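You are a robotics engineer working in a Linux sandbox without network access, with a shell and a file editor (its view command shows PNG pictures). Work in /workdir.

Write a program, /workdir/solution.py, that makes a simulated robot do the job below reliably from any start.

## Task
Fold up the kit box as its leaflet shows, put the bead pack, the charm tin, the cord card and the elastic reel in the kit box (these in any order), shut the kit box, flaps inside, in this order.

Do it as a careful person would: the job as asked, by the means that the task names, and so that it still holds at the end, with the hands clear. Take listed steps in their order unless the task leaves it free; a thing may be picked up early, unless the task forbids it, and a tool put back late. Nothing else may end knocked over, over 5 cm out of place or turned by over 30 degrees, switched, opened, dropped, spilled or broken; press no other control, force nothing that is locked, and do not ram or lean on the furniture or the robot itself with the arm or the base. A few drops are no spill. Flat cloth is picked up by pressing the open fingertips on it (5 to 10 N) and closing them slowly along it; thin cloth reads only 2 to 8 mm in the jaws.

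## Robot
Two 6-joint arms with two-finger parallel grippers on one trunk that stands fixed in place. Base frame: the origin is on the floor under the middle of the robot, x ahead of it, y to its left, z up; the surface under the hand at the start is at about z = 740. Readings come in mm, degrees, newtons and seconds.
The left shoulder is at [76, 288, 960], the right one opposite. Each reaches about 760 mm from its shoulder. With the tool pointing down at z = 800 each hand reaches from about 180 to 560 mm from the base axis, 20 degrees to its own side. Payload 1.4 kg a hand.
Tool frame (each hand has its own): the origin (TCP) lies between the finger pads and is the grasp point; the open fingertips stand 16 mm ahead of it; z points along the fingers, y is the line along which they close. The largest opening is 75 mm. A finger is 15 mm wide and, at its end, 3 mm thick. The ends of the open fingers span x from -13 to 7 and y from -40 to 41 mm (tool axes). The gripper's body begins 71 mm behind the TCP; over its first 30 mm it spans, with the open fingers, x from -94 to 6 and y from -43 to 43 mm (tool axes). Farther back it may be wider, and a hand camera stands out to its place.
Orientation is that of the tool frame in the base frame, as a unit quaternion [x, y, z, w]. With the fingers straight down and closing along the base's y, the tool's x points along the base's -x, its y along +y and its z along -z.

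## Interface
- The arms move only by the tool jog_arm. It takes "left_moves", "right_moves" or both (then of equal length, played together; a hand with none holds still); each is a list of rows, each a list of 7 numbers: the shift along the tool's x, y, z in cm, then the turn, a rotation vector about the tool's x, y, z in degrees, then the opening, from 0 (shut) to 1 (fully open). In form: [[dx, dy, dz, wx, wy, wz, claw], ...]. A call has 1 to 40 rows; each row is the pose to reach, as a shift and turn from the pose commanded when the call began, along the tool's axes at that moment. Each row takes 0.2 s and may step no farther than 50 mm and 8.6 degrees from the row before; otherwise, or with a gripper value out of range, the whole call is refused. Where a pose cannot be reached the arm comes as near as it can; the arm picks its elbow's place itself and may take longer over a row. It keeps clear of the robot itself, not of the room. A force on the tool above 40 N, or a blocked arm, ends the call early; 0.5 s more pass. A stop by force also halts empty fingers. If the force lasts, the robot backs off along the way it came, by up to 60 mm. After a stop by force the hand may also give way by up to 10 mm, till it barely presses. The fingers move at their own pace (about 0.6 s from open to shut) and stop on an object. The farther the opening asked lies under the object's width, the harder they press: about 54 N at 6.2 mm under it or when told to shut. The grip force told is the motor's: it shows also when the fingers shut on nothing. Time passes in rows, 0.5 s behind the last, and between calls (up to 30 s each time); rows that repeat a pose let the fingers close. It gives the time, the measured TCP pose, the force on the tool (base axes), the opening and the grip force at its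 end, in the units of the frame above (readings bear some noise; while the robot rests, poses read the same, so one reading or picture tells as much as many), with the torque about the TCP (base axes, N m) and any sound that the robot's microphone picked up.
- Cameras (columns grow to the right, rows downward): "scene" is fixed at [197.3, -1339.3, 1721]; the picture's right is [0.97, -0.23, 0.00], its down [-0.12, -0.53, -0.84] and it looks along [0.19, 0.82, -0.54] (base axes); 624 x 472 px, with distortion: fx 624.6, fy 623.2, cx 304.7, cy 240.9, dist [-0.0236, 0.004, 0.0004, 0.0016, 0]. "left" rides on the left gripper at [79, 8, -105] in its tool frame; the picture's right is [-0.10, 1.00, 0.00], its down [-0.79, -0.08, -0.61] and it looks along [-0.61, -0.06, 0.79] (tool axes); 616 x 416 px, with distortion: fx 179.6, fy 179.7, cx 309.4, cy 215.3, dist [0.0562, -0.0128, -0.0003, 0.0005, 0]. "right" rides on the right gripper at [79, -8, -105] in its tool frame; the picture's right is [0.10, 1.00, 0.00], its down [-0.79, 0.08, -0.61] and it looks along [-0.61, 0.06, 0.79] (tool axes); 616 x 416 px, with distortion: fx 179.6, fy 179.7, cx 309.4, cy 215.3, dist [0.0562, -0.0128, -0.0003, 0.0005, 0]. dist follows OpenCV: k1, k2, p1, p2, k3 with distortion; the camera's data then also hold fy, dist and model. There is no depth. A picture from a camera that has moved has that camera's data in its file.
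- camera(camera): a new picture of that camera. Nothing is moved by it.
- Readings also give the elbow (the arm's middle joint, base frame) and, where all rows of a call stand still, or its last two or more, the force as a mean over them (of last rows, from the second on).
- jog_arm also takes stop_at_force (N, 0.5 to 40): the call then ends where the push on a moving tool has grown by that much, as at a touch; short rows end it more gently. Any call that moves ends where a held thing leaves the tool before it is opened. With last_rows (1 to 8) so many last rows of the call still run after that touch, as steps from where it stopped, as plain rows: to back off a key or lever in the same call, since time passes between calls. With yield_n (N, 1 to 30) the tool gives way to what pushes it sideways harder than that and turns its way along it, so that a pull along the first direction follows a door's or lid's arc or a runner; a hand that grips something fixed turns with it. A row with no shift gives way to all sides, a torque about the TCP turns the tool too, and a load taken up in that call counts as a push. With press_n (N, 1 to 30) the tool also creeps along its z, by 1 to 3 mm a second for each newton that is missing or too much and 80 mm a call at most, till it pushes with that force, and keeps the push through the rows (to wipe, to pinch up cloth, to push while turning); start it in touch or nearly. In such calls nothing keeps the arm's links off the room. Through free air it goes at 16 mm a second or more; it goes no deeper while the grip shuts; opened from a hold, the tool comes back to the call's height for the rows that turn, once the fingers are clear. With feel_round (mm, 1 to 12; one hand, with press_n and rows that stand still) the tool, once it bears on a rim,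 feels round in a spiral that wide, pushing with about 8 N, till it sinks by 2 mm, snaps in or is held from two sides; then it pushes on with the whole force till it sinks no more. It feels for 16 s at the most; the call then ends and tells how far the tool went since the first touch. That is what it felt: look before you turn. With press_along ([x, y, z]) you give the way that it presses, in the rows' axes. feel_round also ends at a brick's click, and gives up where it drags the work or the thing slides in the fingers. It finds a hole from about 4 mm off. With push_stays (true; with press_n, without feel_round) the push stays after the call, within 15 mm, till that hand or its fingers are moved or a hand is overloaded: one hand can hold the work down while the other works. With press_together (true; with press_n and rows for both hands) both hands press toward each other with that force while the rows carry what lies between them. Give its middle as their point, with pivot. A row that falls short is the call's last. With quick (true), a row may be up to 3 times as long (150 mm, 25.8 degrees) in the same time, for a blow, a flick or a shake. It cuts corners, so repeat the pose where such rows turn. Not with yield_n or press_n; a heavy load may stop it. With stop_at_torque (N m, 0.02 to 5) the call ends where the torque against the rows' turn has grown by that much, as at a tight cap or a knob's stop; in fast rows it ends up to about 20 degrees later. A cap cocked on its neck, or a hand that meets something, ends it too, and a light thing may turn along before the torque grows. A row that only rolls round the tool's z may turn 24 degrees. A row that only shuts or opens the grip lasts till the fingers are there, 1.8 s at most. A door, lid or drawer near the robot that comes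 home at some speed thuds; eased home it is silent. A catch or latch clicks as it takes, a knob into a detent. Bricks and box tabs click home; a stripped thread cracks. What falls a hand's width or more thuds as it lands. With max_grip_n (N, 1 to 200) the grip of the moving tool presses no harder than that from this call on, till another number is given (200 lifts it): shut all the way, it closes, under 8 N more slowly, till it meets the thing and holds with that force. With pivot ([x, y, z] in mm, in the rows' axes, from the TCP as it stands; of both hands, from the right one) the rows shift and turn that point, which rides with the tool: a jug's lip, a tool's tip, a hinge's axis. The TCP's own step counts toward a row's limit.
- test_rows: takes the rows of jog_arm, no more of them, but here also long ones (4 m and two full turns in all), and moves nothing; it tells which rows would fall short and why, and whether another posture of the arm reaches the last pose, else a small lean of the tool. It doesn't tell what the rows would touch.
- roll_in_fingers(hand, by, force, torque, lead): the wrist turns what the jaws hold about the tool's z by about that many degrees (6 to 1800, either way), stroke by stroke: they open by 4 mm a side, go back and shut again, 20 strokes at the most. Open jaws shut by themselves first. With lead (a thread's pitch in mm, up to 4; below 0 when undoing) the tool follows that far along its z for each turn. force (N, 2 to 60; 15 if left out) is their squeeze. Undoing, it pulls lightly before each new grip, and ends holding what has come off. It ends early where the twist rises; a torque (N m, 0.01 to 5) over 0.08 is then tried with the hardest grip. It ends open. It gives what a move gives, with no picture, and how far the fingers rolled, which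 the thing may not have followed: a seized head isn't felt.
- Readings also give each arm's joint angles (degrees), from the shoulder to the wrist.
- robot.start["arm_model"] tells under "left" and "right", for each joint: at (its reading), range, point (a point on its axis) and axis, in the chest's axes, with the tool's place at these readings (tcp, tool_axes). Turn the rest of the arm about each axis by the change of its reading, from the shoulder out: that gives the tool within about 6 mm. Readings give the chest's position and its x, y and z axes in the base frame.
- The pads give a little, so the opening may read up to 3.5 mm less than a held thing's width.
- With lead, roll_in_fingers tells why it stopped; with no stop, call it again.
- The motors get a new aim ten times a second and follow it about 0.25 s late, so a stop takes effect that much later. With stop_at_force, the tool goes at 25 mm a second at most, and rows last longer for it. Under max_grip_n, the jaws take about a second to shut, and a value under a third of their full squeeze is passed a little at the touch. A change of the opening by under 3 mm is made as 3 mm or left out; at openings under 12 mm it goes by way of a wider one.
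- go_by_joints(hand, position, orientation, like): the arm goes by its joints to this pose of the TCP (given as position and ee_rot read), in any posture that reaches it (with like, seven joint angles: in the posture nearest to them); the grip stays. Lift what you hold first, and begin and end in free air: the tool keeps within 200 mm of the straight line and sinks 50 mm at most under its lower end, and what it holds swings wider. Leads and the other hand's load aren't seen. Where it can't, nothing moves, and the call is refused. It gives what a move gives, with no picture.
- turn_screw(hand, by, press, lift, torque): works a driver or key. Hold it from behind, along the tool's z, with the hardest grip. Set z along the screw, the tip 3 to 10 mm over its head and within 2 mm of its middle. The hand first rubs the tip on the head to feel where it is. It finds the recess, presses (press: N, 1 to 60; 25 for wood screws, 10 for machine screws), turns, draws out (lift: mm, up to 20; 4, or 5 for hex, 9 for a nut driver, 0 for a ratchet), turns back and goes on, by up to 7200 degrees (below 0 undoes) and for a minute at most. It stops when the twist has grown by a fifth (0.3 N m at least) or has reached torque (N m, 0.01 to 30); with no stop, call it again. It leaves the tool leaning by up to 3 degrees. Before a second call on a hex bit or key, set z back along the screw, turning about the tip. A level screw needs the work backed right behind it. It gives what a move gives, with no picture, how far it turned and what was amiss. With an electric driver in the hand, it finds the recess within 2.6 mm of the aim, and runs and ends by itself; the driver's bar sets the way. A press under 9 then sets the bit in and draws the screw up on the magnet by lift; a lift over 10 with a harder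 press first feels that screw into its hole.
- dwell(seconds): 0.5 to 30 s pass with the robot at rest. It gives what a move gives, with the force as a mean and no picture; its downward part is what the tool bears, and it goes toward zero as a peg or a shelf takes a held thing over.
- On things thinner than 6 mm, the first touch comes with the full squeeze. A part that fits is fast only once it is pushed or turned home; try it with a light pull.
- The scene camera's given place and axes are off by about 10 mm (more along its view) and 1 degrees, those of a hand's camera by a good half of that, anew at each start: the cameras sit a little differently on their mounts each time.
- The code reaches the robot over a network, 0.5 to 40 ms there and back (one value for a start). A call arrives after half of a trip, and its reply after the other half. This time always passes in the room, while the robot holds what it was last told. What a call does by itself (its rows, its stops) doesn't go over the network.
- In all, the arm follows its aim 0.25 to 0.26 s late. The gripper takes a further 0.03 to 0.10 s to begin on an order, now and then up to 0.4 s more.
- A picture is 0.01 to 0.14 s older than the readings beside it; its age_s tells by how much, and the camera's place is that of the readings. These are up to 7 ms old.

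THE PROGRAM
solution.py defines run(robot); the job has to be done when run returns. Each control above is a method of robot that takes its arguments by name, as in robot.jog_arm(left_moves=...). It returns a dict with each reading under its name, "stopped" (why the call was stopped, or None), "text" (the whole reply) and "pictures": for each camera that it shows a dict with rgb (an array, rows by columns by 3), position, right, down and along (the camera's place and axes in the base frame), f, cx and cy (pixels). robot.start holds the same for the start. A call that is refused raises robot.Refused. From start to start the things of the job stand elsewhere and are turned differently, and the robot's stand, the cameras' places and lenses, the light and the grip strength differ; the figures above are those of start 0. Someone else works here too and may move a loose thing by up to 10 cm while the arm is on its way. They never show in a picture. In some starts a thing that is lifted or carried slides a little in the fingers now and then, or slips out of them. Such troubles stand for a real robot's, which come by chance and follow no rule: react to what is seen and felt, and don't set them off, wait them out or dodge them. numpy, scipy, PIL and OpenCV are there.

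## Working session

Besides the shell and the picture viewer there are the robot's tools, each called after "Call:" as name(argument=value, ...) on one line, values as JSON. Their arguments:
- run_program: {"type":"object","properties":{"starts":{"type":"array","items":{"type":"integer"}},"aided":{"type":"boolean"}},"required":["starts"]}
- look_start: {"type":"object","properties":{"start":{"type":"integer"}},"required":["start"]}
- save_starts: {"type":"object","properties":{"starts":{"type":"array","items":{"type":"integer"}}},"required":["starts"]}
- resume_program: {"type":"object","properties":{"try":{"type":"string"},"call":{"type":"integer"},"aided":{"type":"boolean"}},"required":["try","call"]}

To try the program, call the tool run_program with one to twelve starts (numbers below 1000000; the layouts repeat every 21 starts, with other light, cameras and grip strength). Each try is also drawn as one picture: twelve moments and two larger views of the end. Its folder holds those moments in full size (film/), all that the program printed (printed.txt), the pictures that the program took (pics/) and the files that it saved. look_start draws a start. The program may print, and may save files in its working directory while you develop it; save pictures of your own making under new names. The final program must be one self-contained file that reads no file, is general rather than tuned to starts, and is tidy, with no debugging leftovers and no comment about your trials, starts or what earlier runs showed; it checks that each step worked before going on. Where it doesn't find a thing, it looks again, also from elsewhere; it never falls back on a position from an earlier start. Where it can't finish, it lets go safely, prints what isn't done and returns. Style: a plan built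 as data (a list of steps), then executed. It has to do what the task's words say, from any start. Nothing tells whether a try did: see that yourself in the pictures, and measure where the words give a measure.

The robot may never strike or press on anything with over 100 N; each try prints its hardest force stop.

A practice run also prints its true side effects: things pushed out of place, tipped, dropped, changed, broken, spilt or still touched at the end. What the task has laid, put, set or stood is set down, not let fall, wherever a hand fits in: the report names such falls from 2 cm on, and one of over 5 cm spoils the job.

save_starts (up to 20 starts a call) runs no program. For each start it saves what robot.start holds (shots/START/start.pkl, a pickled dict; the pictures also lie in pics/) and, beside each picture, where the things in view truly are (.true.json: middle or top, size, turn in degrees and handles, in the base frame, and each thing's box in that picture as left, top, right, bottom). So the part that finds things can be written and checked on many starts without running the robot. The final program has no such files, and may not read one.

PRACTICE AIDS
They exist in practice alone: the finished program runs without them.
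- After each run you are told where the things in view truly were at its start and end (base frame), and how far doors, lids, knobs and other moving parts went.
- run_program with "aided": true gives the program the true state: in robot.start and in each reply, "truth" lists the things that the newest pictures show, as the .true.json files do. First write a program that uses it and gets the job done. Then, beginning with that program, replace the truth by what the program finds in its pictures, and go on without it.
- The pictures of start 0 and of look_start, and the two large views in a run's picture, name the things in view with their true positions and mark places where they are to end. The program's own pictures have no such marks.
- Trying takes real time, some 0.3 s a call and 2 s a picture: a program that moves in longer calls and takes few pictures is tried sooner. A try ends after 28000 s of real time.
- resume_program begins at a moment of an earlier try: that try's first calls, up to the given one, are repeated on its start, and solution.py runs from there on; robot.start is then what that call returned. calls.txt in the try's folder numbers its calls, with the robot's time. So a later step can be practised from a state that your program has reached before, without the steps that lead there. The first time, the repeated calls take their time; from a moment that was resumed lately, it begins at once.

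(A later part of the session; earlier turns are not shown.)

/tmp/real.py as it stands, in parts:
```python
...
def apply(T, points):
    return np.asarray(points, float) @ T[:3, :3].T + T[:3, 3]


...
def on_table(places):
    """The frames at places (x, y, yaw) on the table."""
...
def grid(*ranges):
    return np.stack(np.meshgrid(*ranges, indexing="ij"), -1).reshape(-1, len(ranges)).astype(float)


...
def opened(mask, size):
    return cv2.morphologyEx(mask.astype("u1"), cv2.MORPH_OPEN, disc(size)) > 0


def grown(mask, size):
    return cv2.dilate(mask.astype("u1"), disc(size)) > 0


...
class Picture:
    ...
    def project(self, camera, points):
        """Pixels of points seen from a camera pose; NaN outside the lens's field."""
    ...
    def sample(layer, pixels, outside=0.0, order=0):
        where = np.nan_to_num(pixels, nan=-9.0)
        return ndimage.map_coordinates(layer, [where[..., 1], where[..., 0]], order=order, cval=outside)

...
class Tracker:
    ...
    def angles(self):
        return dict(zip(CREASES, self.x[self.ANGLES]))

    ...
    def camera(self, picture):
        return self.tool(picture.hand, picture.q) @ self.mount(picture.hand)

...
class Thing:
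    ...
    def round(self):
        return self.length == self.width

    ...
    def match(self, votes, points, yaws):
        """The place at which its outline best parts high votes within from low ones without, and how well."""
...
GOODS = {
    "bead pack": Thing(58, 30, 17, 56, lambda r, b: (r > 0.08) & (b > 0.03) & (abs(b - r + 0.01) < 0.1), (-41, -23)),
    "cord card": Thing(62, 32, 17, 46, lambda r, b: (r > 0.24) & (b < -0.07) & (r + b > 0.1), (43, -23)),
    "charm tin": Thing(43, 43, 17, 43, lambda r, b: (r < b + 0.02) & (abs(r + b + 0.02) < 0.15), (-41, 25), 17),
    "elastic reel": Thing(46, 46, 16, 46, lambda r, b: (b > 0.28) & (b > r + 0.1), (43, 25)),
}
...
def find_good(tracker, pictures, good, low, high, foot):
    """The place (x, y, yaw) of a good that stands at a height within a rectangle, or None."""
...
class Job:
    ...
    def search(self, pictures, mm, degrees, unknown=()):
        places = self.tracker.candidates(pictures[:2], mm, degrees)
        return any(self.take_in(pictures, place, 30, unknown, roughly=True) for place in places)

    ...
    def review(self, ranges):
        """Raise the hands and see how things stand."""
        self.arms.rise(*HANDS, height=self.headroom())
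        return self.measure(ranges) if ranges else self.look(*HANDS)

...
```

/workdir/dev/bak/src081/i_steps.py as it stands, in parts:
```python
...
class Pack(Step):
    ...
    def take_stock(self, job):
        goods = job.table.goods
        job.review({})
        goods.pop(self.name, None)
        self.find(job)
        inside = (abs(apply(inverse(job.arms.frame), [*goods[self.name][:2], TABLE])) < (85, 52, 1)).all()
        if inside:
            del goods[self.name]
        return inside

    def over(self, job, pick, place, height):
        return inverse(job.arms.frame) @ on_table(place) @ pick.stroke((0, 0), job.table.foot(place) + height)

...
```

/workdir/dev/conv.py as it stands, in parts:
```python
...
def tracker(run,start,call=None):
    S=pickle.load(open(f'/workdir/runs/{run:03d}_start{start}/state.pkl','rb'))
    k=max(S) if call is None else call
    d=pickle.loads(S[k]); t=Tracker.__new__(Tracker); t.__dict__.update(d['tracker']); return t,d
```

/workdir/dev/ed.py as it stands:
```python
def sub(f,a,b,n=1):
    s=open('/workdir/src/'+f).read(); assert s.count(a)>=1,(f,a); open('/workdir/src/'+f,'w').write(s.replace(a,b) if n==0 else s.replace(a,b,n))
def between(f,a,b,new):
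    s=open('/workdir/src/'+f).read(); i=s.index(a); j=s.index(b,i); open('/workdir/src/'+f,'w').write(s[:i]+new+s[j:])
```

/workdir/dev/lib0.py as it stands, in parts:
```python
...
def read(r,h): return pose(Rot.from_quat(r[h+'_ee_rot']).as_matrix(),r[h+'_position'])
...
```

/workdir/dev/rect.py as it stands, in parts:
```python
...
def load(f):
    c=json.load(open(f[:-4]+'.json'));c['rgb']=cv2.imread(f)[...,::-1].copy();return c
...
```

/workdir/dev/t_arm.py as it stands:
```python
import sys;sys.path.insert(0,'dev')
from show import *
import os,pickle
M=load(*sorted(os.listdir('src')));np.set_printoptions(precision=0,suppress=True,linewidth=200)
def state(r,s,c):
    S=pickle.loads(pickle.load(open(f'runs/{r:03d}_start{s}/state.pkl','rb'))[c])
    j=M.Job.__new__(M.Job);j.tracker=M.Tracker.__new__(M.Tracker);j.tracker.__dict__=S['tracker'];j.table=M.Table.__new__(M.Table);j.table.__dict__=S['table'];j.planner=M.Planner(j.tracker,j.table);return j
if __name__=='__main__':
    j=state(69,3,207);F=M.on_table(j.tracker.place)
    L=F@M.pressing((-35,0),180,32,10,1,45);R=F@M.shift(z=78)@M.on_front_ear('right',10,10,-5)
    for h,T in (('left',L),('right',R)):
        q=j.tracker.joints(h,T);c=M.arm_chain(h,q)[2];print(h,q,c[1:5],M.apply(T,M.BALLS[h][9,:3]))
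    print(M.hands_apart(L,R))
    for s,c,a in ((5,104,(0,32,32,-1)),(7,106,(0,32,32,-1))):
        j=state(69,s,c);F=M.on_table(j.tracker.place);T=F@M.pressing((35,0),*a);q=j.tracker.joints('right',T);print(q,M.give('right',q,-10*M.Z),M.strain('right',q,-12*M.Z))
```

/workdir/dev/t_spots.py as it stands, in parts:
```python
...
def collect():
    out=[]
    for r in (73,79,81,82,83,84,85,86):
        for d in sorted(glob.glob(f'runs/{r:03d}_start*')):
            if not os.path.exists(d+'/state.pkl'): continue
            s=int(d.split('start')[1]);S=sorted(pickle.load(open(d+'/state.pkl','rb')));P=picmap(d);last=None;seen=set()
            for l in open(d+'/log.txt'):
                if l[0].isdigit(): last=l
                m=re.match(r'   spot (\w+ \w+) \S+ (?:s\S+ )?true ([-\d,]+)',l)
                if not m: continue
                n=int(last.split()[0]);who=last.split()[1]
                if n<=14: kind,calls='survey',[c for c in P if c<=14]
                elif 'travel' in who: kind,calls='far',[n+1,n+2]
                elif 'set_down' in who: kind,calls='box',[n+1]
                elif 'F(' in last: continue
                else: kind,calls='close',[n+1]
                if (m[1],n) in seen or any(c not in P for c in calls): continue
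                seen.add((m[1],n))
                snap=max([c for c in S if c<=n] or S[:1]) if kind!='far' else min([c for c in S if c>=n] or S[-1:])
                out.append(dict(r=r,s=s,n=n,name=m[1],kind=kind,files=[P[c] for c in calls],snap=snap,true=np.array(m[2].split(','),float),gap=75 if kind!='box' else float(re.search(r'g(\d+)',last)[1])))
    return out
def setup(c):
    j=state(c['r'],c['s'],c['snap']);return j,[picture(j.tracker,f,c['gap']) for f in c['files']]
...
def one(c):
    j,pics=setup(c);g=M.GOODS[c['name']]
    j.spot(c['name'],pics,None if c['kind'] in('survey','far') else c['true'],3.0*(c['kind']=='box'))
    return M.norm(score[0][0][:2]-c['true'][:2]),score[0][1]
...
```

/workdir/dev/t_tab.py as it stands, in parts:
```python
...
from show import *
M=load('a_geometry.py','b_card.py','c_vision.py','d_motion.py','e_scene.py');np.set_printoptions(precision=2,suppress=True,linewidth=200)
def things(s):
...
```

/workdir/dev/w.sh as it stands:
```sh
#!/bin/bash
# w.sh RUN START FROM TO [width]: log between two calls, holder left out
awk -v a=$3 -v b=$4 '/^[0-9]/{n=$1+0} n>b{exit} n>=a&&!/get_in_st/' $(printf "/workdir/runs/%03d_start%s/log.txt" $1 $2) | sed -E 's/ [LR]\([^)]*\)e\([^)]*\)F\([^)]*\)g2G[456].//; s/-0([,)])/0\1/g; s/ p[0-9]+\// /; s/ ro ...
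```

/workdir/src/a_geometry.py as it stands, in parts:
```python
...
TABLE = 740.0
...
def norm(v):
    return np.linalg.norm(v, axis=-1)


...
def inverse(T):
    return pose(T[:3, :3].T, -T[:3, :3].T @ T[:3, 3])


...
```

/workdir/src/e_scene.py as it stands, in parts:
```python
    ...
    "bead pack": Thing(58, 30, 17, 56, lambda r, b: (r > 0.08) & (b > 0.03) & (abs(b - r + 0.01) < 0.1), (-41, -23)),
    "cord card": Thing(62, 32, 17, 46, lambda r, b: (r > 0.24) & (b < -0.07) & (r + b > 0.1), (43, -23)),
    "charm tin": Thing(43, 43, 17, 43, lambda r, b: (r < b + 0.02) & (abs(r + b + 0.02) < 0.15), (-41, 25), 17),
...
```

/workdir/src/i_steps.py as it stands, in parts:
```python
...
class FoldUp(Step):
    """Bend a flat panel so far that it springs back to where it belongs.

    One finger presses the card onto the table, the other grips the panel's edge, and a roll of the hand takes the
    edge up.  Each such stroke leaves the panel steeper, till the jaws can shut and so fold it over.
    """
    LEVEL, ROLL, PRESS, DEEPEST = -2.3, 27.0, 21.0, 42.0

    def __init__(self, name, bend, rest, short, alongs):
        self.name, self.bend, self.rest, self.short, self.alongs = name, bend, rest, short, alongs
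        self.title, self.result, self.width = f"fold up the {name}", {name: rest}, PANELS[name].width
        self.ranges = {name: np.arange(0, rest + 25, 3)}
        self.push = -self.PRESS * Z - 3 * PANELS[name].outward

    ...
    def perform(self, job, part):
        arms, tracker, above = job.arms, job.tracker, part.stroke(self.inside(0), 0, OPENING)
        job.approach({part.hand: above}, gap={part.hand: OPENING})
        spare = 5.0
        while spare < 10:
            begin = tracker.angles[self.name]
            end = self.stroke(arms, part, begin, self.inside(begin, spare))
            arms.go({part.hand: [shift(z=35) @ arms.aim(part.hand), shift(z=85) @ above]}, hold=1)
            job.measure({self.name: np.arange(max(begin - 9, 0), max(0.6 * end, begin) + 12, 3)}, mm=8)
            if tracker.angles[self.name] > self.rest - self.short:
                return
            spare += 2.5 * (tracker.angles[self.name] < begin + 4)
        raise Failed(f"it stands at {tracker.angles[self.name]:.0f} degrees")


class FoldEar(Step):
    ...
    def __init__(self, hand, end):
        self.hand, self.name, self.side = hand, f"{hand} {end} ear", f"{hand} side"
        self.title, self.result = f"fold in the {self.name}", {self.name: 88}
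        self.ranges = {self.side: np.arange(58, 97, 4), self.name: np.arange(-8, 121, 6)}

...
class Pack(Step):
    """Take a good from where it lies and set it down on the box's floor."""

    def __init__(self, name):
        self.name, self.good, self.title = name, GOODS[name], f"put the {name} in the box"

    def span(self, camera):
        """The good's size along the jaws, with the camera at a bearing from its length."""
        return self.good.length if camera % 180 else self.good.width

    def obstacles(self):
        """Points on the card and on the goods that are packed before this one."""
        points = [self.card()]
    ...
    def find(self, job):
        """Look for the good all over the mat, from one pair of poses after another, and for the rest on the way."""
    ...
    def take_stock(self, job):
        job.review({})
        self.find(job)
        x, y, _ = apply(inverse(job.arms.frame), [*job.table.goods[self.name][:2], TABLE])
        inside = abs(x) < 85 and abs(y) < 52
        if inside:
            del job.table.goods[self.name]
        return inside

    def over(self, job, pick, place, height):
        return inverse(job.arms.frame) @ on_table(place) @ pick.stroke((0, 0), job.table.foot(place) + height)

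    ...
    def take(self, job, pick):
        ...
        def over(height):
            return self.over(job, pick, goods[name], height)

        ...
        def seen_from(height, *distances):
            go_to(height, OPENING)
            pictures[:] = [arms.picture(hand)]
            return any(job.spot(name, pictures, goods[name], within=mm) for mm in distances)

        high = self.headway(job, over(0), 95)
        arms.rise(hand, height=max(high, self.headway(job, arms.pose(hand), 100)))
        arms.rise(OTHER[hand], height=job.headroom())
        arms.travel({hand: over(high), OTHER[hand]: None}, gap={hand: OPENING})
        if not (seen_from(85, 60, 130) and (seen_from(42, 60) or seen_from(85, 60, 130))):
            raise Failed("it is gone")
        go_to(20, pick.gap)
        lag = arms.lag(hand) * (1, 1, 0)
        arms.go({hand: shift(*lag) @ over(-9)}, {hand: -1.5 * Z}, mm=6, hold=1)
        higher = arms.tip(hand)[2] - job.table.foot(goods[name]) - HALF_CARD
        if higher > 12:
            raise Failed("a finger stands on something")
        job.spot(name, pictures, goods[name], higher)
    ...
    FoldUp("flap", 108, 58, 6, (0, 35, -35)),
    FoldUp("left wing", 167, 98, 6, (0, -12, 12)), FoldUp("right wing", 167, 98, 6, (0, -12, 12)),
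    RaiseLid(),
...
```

```bash
cd /workdir && sed -i 's/for r in (73,79,81,82,83,84,85,86):/for r in (84,87,97,105):/' dev/t_spots.py && cat dev/ds.py | head -30 | cut -c1-200; time python3 dev/t_spots.py cord bead tin elastic charm 2>&1 | cut -c1-700
```

```text
"scan cases from run logs: tracker, pictures, ranges' names, true angles"
import sys,re,os,json,pickle,glob;sys.path.insert(0,'dev')
from t_arm import *
SH={"LS":"left side","RS":"right side","lfe":"left front ear","rfe":"right front ear","lbe":"left back ear","rbe":"right back ear","fw":"front wall","wt":"wall top","iw":"inner wall","bw":"back wall",
def picmap(d):
    calls=[int(l.split()[0]) for l in open(d+'/calls.txt') if l.split()[-1]=='camera']
    files=sorted([f for f in glob.glob(d+'/pics/*.png') if not os.path.basename(f).startswith('000')],key=lambda f:int(os.path.basename(f).split('_')[0]))
    return dict(zip(calls,files)) if len(calls)==len(files) else dict(zip(calls[::-1],files[::-1]))
def picture(t,f,gap=0):
    hand=f.split('_')[-1][:-4];lens=json.load(open(f[:-4]+'.json'));lens['rgb']=cv2.imread(f)[...,::-1].copy()
    for k in ('position','right','down','along'): lens[k]=np.array(lens[k],float)
    return M.Picture(hand,lens,M.joints_for(hand,M.read_camera(lens)@M.inverse(t.mounts[hand])),gap)
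def cases(r,s):
    d=f'runs/{r:03d}_start{s}';P=picmap(d);S=pickle.load(open(d+'/state.pkl','rb'));true={};out=[];look=None
    for l in open(d+'/log.txt'):
        if l[0].isdigit():
            true.update({SH[n]:float(v) for n,v in re.findall(r' (\w+)=(-?\d+)',l) if n in SH})
        m=re.match(r'   look@(\d+) ok n(\d+) .*place\(([-\d,]+)\)',l)
        if m: look=int(m[1]),int(m[2]),list(map(float,m[3].split(',')))
        if l.startswith('   scanned') and look:
            got={SH[n]:(float(a),float(b)) for n,a,b in re.findall(r'(\w+)=(-?\d+)\((-?\d+)\)',l)}
            true.update({n:b for n,(a,b) in got.items() if b>-90})
            c=min(S,key=lambda c:abs(c-look[0]+0.5));b=max([k for k in S if k<look[0]] or [c])
            out.append(dict(r=r,s=s,call=look[0],files=[P[k] for k in range(look[0]-look[1]+1,look[0]+1)],place=look[2],got=got,true=dict(true),snap=c,before=b))
    return out
def setup(c):
    j=state(c['r'],c['s'],c['snap']);t=j.tracker;t.expect_angles({n:c['true'].get(n,0) for n in M.CREASES},2.0)
    pics=[picture(t,f) for f in c['files']];t.expect_place(c['place'],4,2)
    for p in pics: t.move_on(p);t.update(p,list(c['got']))
    return t,pics
bead pack survey 48 err 3.2 score [50. 68. 77.] 52:205/6mm/0.48 141:205/6mm/0.46 261:309/622mm/0.42
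bead pack far 7 err 6.3 score [63. 71. 82.] 502:341/588mm/0.61
bead pack close 100 err 5.0 score [56. 85. 93.] 104:209/13mm/0.01 265:309/34mm/0.17
cord card survey 48 err 3.2 score [55. 62. 68.] 495:341/4mm/0.35
cord card far 16 err 3.2 score [29. 39. 45.] 501:341/6mm/0.30 505:341/7mm/0.29 509:341/7mm/0.47 515:341/2mm/0.41 518:341/3mm/0.38 525:341/6mm/0.40 528:341/1mm/0.40 535:341/262mm/0.26 538:341/1mm/0.45 542:341/2mm/0.45
cord card close 97 err 5.0 score [45. 74. 76.] 512:341/13mm/0.08 522:341/3mm/0.11 532:341/13mm/0.08 539:341/12mm/0.07 543:341/13mm/0.08
charm tin survey 48 err 2.2 score [71. 78. 81.] 
charm tin far 19 err 3.6 score [71. 78. 86.] 
charm tin close 98 err 5.7 score [87. 93. 94.] 197:303/7mm/0.45
elastic reel survey 48 err 3.2 score [70. 76. 80.] 
elastic reel far 19 err 2.2 score [80. 84. 86.] 
elastic reel close 92 err 5.5 score [87. 91. 92.] 140:219/17mm/0.91
real	3m32.305s
user	6m25.022s
sys	0m12.511s
```

```bash
cd /workdir && cat > dev/t_cord2.py <<'E'
import sys;sys.path.insert(0,'dev')
from t_spots import *
import t_spots
def px(c):
    j,pics=t_spots.setup(c);t=j.tracker;p=pics[0];g=M.GOODS[c['name']]
    old=g.colour; g.colour=lambda r,b:(r>0.22)&(b<0.0)&(r+b>0.1)
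    q=M.find_good(t,pics,g,c['true'][:2]-30,c['true'][:2]+30,6); g.colour=old
    if q is None: return None
    pts=M.apply(M.on_table(q),M.grid(np.arange(-18,19,2.),np.arange(-11,12,2.),[22]))
    u=p.project(t.camera(p),pts);r,b=p.sample(p.red,u),p.sample(p.blue,u)
    big=M.opened(p.pink&~M.grown(g.colour(p.red,p.blue),3),9)
    return c['s'],r,b,p.red[big][::40],p.blue[big][::40]
if __name__=='__main__':
    C=[c for c in pickle.load(open('dev/spots.pkl','rb')) if c['name']=='cord card' and c['kind']=='close']
    with Pool(2) as P: R=P.map(px,C)
    pickle.dump(R,open('dev/cordpx.pkl','wb'))
    print(sum(r is None for r in R),'none')
    R=[r for r in R if r]
    for r in sorted(R,key=lambda r:-np.percentile(r[2],75))[:14]: print(r[0],'r',(100*np.percentile(r[1],[10,50,90])).round(),'b',(100*np.percentile(r[2],[10,50,90])).round(),'box', *( [(100*np.percentile(r[k],[5,50,95])).round() for k in (3,4)] if len(r[3]) else []))
    im=np.full((600,800,3),255,'u1')
    for r in R:
        for k,col in((3,(200,0,200)),(1,(0,100,255))):
            x=(r[k]*500+100).astype(int).clip(0,799);y=(200-r[k+1]*500).astype(int).clip(0,599);im[y,x]=col
    for v in(0,-0.07): cv2.line(im,(0,int(200-v*500)),(800,int(200-v*500)),(0,0,0))
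    for v in(0,0.24,0.5): cv2.line(im,(int(100+v*500),0),(int(100+v*500),600),(0,0,0))
    cv2.imwrite('v/c.png',im)
E
time python3 dev/t_cord2.py
```

```text
0 none
341 r [27. 31. 36.] b [-7. -4. -1.] box [23. 29. 40.] [ 6. 10. 14.]
341 r [29. 31. 37.] b [-7. -4. -2.] box [23. 30. 39.] [ 5. 10. 14.]
341 r [28. 31. 36.] b [-8. -4. -2.] box [22. 30. 40.] [ 4. 10. 14.]
341 r [28. 31. 35.] b [-7. -4. -2.] box [-7. 28. 38.] [ 4.  9. 13.]
341 r [28. 32. 35.] b [-7. -4. -2.] box [22. 30. 40.] [ 6. 10. 14.]
320 r [34. 37. 39.] b [-12. -10.  -9.] box [-7. 29. 40.] [ 6.  9. 12.]
320 r [34. 38. 41.] b [-14. -11.  -9.] box [17. 29. 40.] [ 6. 10. 13.]
202 r [36. 41. 46.] b [-19. -15. -11.] box [25. 29. 41.] [ 7. 10. 12.]
202 r [36. 43. 47.] b [-19. -16. -12.] box [24. 28. 40.] [ 6. 10. 12.]
310 r [42. 46. 50.] b [-20. -17. -13.] box [17. 28. 41.] [ 7. 10. 12.]
307 r [40. 44. 48.] b [-20. -17. -13.] box [24. 28. 44.] [ 7.  9. 12.]
315 r [37. 49. 53.] b [-22. -18. -12.] box [12. 26. 34.] [ 5.  8. 12.]
315 r [41. 49. 54.] b [-22. -18. -13.] box [17. 27. 35.] [ 5.  8. 12.]
310 r [42. 48. 50.] b [-19. -17. -13.] box [25. 28. 41.] [ 7. 10. 13.]
real	0m11.161s
user	0m19.006s
sys	0m0.687s
```

View /workdir/v/c.png

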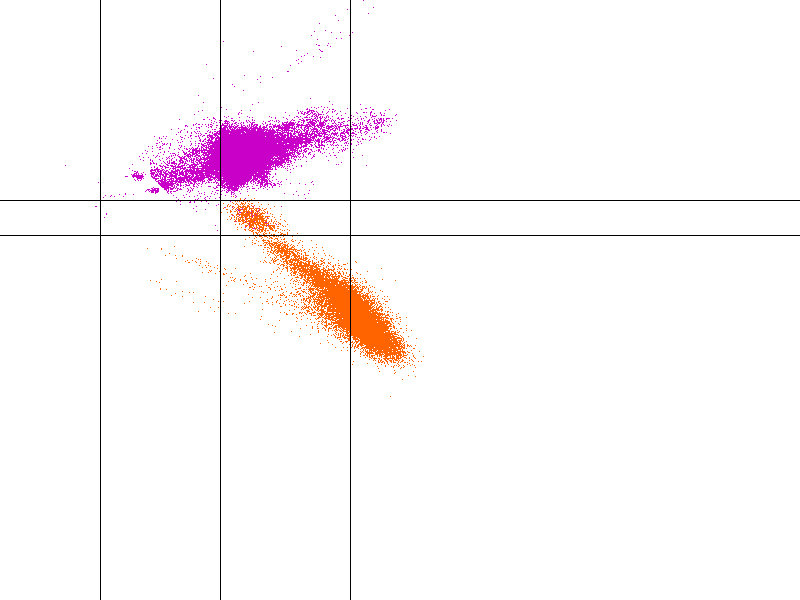

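```bash
cd /workdir && cat > /tmp/e.py <<'E'
import sys;sys.path.insert(0,'dev')
from ed import *
sub('e_scene.py','(r > 0.24) & (b < -0.07) & (r + b > 0.1)','(r > 0.22) & (b < 0.01) & (r + b > 0.1)')
sub('i_steps.py','''    edge up.  Each such stroke leaves the panel steeper, till the jaws can shut and so fold it over.
''','''    edge up.  Each such stroke leaves the panel steeper, till the jaws can shut and so fold it over.  The first such
    fold may push the hand aside, so a panel whose angle is critical gets a second one.
''')
sub('i_steps.py','''    def __init__(self, name, bend, rest, short, alongs):
        self.name, self.bend, self.rest, self.short, self.alongs = name, bend, rest, short, alongs
''','''    def __init__(self, name, bend, rest, short, alongs, folds=1):
        self.name, self.bend, self.rest, self.short, self.alongs, self.folds = name, bend, rest, short, alongs, folds
''')
sub('i_steps.py','''        spare = 5.0
        while spare < 10:''','''        spare, folds = 5.0, 0
        while spare < 10:''')
sub('i_steps.py','''            if tracker.angles[self.name] > self.rest - self.short:
                return
''','''            folds += end == self.bend
            if tracker.angles[self.name] > self.rest - self.short and folds >= self.folds:
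                return
''')
sub('i_steps.py','''FoldUp("left wing", 167, 98, 6, (0, -12, 12)), FoldUp("right wing", 167, 98, 6, (0, -12, 12)),''','''FoldUp("left wing", 167, 98, 6, (0, -12, 12), folds=2), FoldUp("right wing", 167, 98, 6, (0, -12, 12), folds=2),''')
sub('i_steps.py','''    """Take a good from where it lies and set it down on the box's floor."""

''','''    """Take a good from where it lies and set it down on the box's floor."""
    stayed = False      # after a miss it was found at the same place, so it may be glare that hides it from close by

''')
sub('i_steps.py','''        job.review({})
        self.find(job)
        x, y, _ = apply(inverse(job.arms.frame), [*job.table.goods[self.name][:2], TABLE])
        inside = abs(x) < 85 and abs(y) < 52
        if inside:
            del job.table.goods[self.name]
        return inside
''','''        goods = job.table.goods
        before = goods.get(self.name, np.full(3, np.inf))
        job.review({})
        self.find(job)
        self.stayed = norm((goods[self.name] - before)[:2]) < 15
        x, y, _ = apply(inverse(job.arms.frame), [*goods[self.name][:2], TABLE])
        inside = abs(x) < 85 and abs(y) < 52
        if inside:
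            del goods[self.name]
        return inside
''')
sub('i_steps.py','''        if not (seen_from(85, 60, 130) and (seen_from(42, 60) or seen_from(85, 60, 130))):''','''        if not (seen_from(85, 60, 130) and (seen_from(42, 60) or seen_from(85, 60, 130)) or self.stayed):''')
E
python3 /tmp/e.py && python3 dev/lint.py; grep -n "^def norm" -A4 src/a_geometry.py; time python3 dev/t_spots.py cord 2>&1 | cut -c1-600
```

```text
unused in teams job
undefined set()
blank-line oddities [] 2357 lines
46:def norm(v):
47-    return np.linalg.norm(v, axis=-1)
48-
49-
50-def unit(v):
cord card survey 48 err 3.2 score [58. 63. 68.] 
cord card far 16 err 3.0 score [65. 68. 68.] 
cord card close 97 err 4.5 score [69. 75. 77.] 
real	0m55.297s
user	1m42.508s
sys	0m1.497s
```

```bash
cd /workdir; bash dev/w.sh 105 344 288 345 150 | grep -v "look\|view/\|let_go" | head -60; grep -n "^== [0-9] " runs/087_start310/log.txt runs/097_start326/log.txt | cut -c1-100; grep -n "^def astride" -A16 src/g_strokes.py
```

```text
289 approach/rise L(-3,228,103)e(-1,1,0)g75
290 approach/travel L(-96,9,104)e(1,-1,0)g48 R(-138,-441,198)e(-2,0,0)g30
292 carry/pinch L(-97,9,18)e(0,-1,-1)g48
293 pinch/grip L(-97,10,17)e(-1,0,-2)g2G52 box(3,-1,0;-0;t0)
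294 make_read/carry L(-38,169,20)e(-3,-3,-1)g2G53 box(16,86,3;-53;t1)
295 make_read/carry L(-97,6,16)e(-1,-4,-3)g2G53 box(3,-4,0;-1;t1)
296 make_read/carry L(-98,6,15)e(-2,-4,-4)g24 box(3,-4,0;-1;t0)
297 make_read/rise L(-99,6,104)e(-1,0,1)g24 box(3,-4,0;-1;t0)
   team@298 [('l', ['left wing', 0, 14, 1])] margin 11
299 approach/travel L(-94,178,102)e(0,-2,-1)g75 R(330,-441,198)e(-1,-2,0)g30
301 stroke L(-92,178,10)e(1,-2,1)g75
302 stroke L(-95,175,1)e(-1,-5,1)F(0,0,-2)g75
303 stroke L(-94,175,4)e(-1,-5,2)F(0,0,-21)g75
304 stroke/grip L(-91,177,5)e(0,-3,3)F(3,0,-21)g66G12
305 stroke/grip L(-91,177,5)e(0,-3,3)F(3,0,-21)g66G12
306 stroke/grip L(-85,176,11)e(3,-4,1)F(3,0,-21)g55
307 stroke/grip L(-81,176,17)e(2,-4,1)F(3,0,-21)g51
308 stroke L(-82,175,17)e(-3,-5,3)F(0,0,-8)g52
309 stroke L(-95,175,23)e(-5,-5,3)F(0,0,-4)g75
310 p1773 L(-91,180,88)e(3,0,0)g75
   scanned lw=3(1)
318 stroke L(-95,177,7)e(1,-3,-2)g75
319 stroke L(-96,176,1)e(0,-4,1)F(0,0,-2)g75
320 stroke L(-95,178,5)e(1,-2,4)F(0,0,-21)g75
321 stroke/grip L(-93,177,5)e(-1,-3,3)F(3,0,-21)g66G10 box(-3,1,0;0;t0)
322 stroke/grip L(-93,177,5)e(-1,-3,3)F(3,0,-21)g66G9 box(-3,1,0;0;t0)
323 stroke/grip L(-87,177,11)e(3,-3,1)F(3,0,-21)g54 box(-3,0,0;0;t0)
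324 stroke/grip L(-82,177,17)e(2,-3,1)F(3,0,-21)g50 box(-3,0,0;0;t0)
325 stroke L(-83,176,17)e(-3,-4,3)F(0,0,-8)g50 box(-3,0,0;0;t0)
326 stroke L(-96,177,22)e(-4,-3,2)F(0,0,-4)g74 box(-3,0,0;0;t0)
327 p1773 L(-91,180,88)e(2,0,0)g75 box(-3,0,0;0;t0)
   scanned lw=3(1)
   FAILED it stands at 3 degrees
   scanned lw=3(1)
   team@345 [('l', ['left wing', -12, 14, 1])] margin 10
runs/087_start310/log.txt:11:== 0 fold up the left side @14 14s real 58s
runs/087_start310/log.txt:78:== 1 fold up the right side @80 124s real 317s
runs/087_start310/log.txt:190:== 2 fold in the left back ear @187 270s real 609s
runs/087_start310/log.txt:208:== 3 fold in the left front ear @204 294s real 662s
runs/087_start310/log.txt:236:== 4 fold in the right back ear @230 346s real 778s
runs/087_start310/log.txt:268:== 5 fold in the right front ear @261 400s real 895s
runs/087_start310/log.txt:284:== 6 raise and lock the front wall @276 428s real 960s
runs/087_start310/log.txt:343:== 7 fold up the flap @333 530s real 1255s
runs/087_start310/log.txt:401:== 8 fold up the left wing @389 617s real 1445s
runs/087_start310/log.txt:453:== 9 fold up the right wing @441 694s real 1591s
runs/097_start326/log.txt:10:== 0 fold up the left side @14 14s real 37s
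runs/097_start326/log.txt:66:== 1 fold up the right side @68 97s real 184s
runs/097_start326/log.txt:131:== 2 fold in the left back ear @129 215s real 387s
runs/097_start326/log.txt:149:== 3 fold in the left front ear @146 237s real 426s
runs/097_start326/log.txt:166:== 4 fold in the right back ear @162 266s real 476s
runs/097_start326/log.txt:183:== 5 fold in the right front ear @178 289s real 524s
runs/097_start326/log.txt:200:== 6 raise and lock the front wall @194 317s real 580s
runs/097_start326/log.txt:268:== 7 fold up the flap @259 459s real 964s
runs/097_start326/log.txt:344:== 8 fold up the left wing @334 548s real 1114s
runs/097_start326/log.txt:403:== 9 fold up the right wing @391 644s real 1288s
20:def astride(name, along, pitch, side, inside, roll, gap):
21-    """Jaws across a crease: one finger stands on the card that far inside it, and the hand rolls about that finger."""
22-    panel = PANELS[name]
23-    foot = panel.hinge + along * panel.axis - inside * panel.outward + HALF_CARD * Z
24-    return reach(foot, attitude(bearing(*panel.outward[:2]), -roll, pitch, side), -side * gap / 2)
25-
26-
27-def at_back_ear(hand, roll, pitch, angle, radius=39.0):
28-    """Shut fingers behind a back ear.
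29-
30-    At first they are low and lean away from its top edge: pushed high up, the side would lean in and jam the ear.
31-    """
32-    s, height = SIGN[hand], np.interp(angle, [25, 90], [13, 30])
33-    camera = 270 - s * np.interp(angle, [0, 150], [roll, 0])
34-    lean = np.interp(angle, [50, 140], [27 - 0.14 * roll + 0.6 * pitch, 15])
35-    point = np.array([s * (96.5 + 0.1 * height - radius * sin(angle)), 61 + radius * cos(angle), height])
36-    R = turn(Y, s * lean) @ facing(camera, pitch)
```

```bash
cd /workdir && cat > dev/flats.py <<'E'
"first strokes on a flat panel: state after the level grip, and outcome"
import glob,re,sys,numpy as np
rows=[]
for f in sorted(glob.glob('runs/*/log.txt')):
    if int(f[5:8])<81: continue
    L=open(f).read().splitlines(); step=None; ang=0; team=''; seg=[]
    for l in L:
        m=re.match(r'== (\d+) ',l)
        if m: step=int(m[1]); ang=0; seg=[]
        if step not in(0,1,7,8,9): continue
        if 'team@' in l: team=re.sub(r"[\[\]()' ]",'',l.split('[',1)[1].split('margin')[0])
        m=re.match(r'\d+ (stroke\S*) ([LR])\(([^)]*)\)e\(([^)]*)\)(F\([^)]*\))?g(\d+)(G\d+)?',l)
        if m: seg.append(m)
        if 'scanned' in l:
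            t=float(re.search(r'\((-?\d+)\)',l)[1])
            if seg and ang<4:
                g=[m for m in seg if 'grip' in m[1]]
                if len(g)>=4: rows.append((f[5:-8].replace('_start',':'),step,team,g[-3][6],g[-3][7],g[-3][4],g[-2][6],g[-2][4],t))
            ang=t; seg=[]
import collections
for step in(0,1,7,8,9):
    A=[r for r in rows if r[1]==step]; print(step,len(A),'miss',sum(r[-1]<4 for r in A),'part',sum(4<=r[-1]<15 for r in A))
    C=collections.defaultdict(list)
    for r in A: t=r[2].split(','); C[(t[0],t[-2],t[-1])].append(r[-1])
    for k,v in sorted(C.items()): v=np.array(v);print('   ',k,len(v),'miss',(v<4).sum(),'part',((v>=4)&(v<15)).sum())
for r in rows:
    if r[-1]<4: print(*r)
E
python3 dev/flats.py | cut -c1-130
```

```text
0 73 miss 0 part 0
    ('l', '14', '-1') 19 miss 0 part 0
    ('l', '14', '1') 12 miss 0 part 0
    ('l', '22', '1') 4 miss 0 part 0
    ('l', '7', '-1') 4 miss 0 part 0
    ('l', '7', '1') 25 miss 0 part 0
    ('r', '14', '1') 5 miss 0 part 0
    ('r', '7', '1') 4 miss 0 part 0
1 85 miss 12 part 1
    ('l', '14', '-1') 13 miss 1 part 0
    ('l', '7', '-1') 27 miss 10 part 1
    ('r', '14', '-1') 25 miss 0 part 0
    ('r', '22', '-1') 15 miss 1 part 0
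    ('r', '7', '-1') 5 miss 0 part 0
7 77 miss 3 part 21
    ('l', '14', '-1') 2 miss 1 part 0
    ('l', '14', '1') 18 miss 2 part 13
    ('l', '7', '1') 57 miss 0 part 8
8 79 miss 5 part 17
    ('l', '14', '-1') 33 miss 2 part 11
    ('l', '14', '1') 36 miss 3 part 4
    ('l', '22', '1') 6 miss 0 part 0
    ('r', '14', '-1') 3 miss 0 part 2
    ('r', '22', '-1') 1 miss 0 part 0
9 75 miss 1 part 10
    ('l', '14', '-1') 19 miss 0 part 6
    ('l', '14', '1') 22 miss 1 part 3
    ('l', '22', '-1') 7 miss 0 part 1
    ('l', '7', '-1') 4 miss 0 part 0
    ('l', '7', '1') 23 miss 0 part 0
081:152 1 l,rightside,0,14,-1 68 G12 1,-3,1 59 -5,-2,-2 0.0
081:163 1 l,rightside,0,7,-1 68 G13 3,-6,-0 60 -4,-6,-1 0.0
081:163 1 l,rightside,0,7,-1 68 G8 3,-6,0 55 -7,-5,-2 0.0
082:184 1 l,rightside,0,7,-1 67 G13 2,-6,-0 58 -5,-4,-2 0.0
082:184 1 l,rightside,0,7,-1 67 G9 3,-4,-0 54 -6,-5,-3 0.0
082:184 8 l,leftwing,0,14,-1 64 G11 -2,-1,-0 55 1,1,-3 2.0
084:205 1 l,rightside,0,7,-1 66 G13 4,-5,-0 56 -4,-3,-2 0.0
084:205 1 l,rightside,0,7,-1 68 G10 4,-3,0 56 -5,-3,-2 0.0
084:205 1 l,rightside,0,7,-1 63 G10 6,-5,-1 56 -3,-3,-2 0.0
084:205 8 l,leftwing,0,14,-1 66 G12 -2,5,-0 54 3,7,-3 1.0
084:211 7 l,flap,0,14,-1 67 G13 0,2,2 54 1,-3,-0 2.0
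087:309 9 l,rightwing,0,14,1 69 G12 -1,2,2 54 -8,1,0 0.0
087:310 1 l,rightside,0,7,-1 68 G11 4,-4,-1 56 -6,-4,-3 0.0
087:310 1 l,rightside,0,7,-1 67 G10 3,-4,-1 56 -8,-4,-4 0.0
087:310 1 l,rightside,-25,7,-1 70 G12 3,-4,-0 57 -8,-5,-3 1.0
097:316 1 r,rightside,-25,22,-1 68 G8 -4,-3,5 57 -9,-3,3 3.0
097:326 7 l,flap,0,14,1 68 G10 -5,1,-1 56 -4,-7,-3 0.0
097:326 7 l,flap,0,14,1 69 G10 -5,3,-1 53 -4,-9,-3 0.0
105:344 8 l,leftwing,0,14,1 66 G12 0,-3,3 55 3,-4,1 1.0
105:344 8 l,leftwing,0,14,1 66 G9 -1,-3,3 54 3,-3,1 1.0
105:344 8 l,leftwing,-12,14,1 67 G9 -1,-2,3 55 3,-2,0 1.0
```

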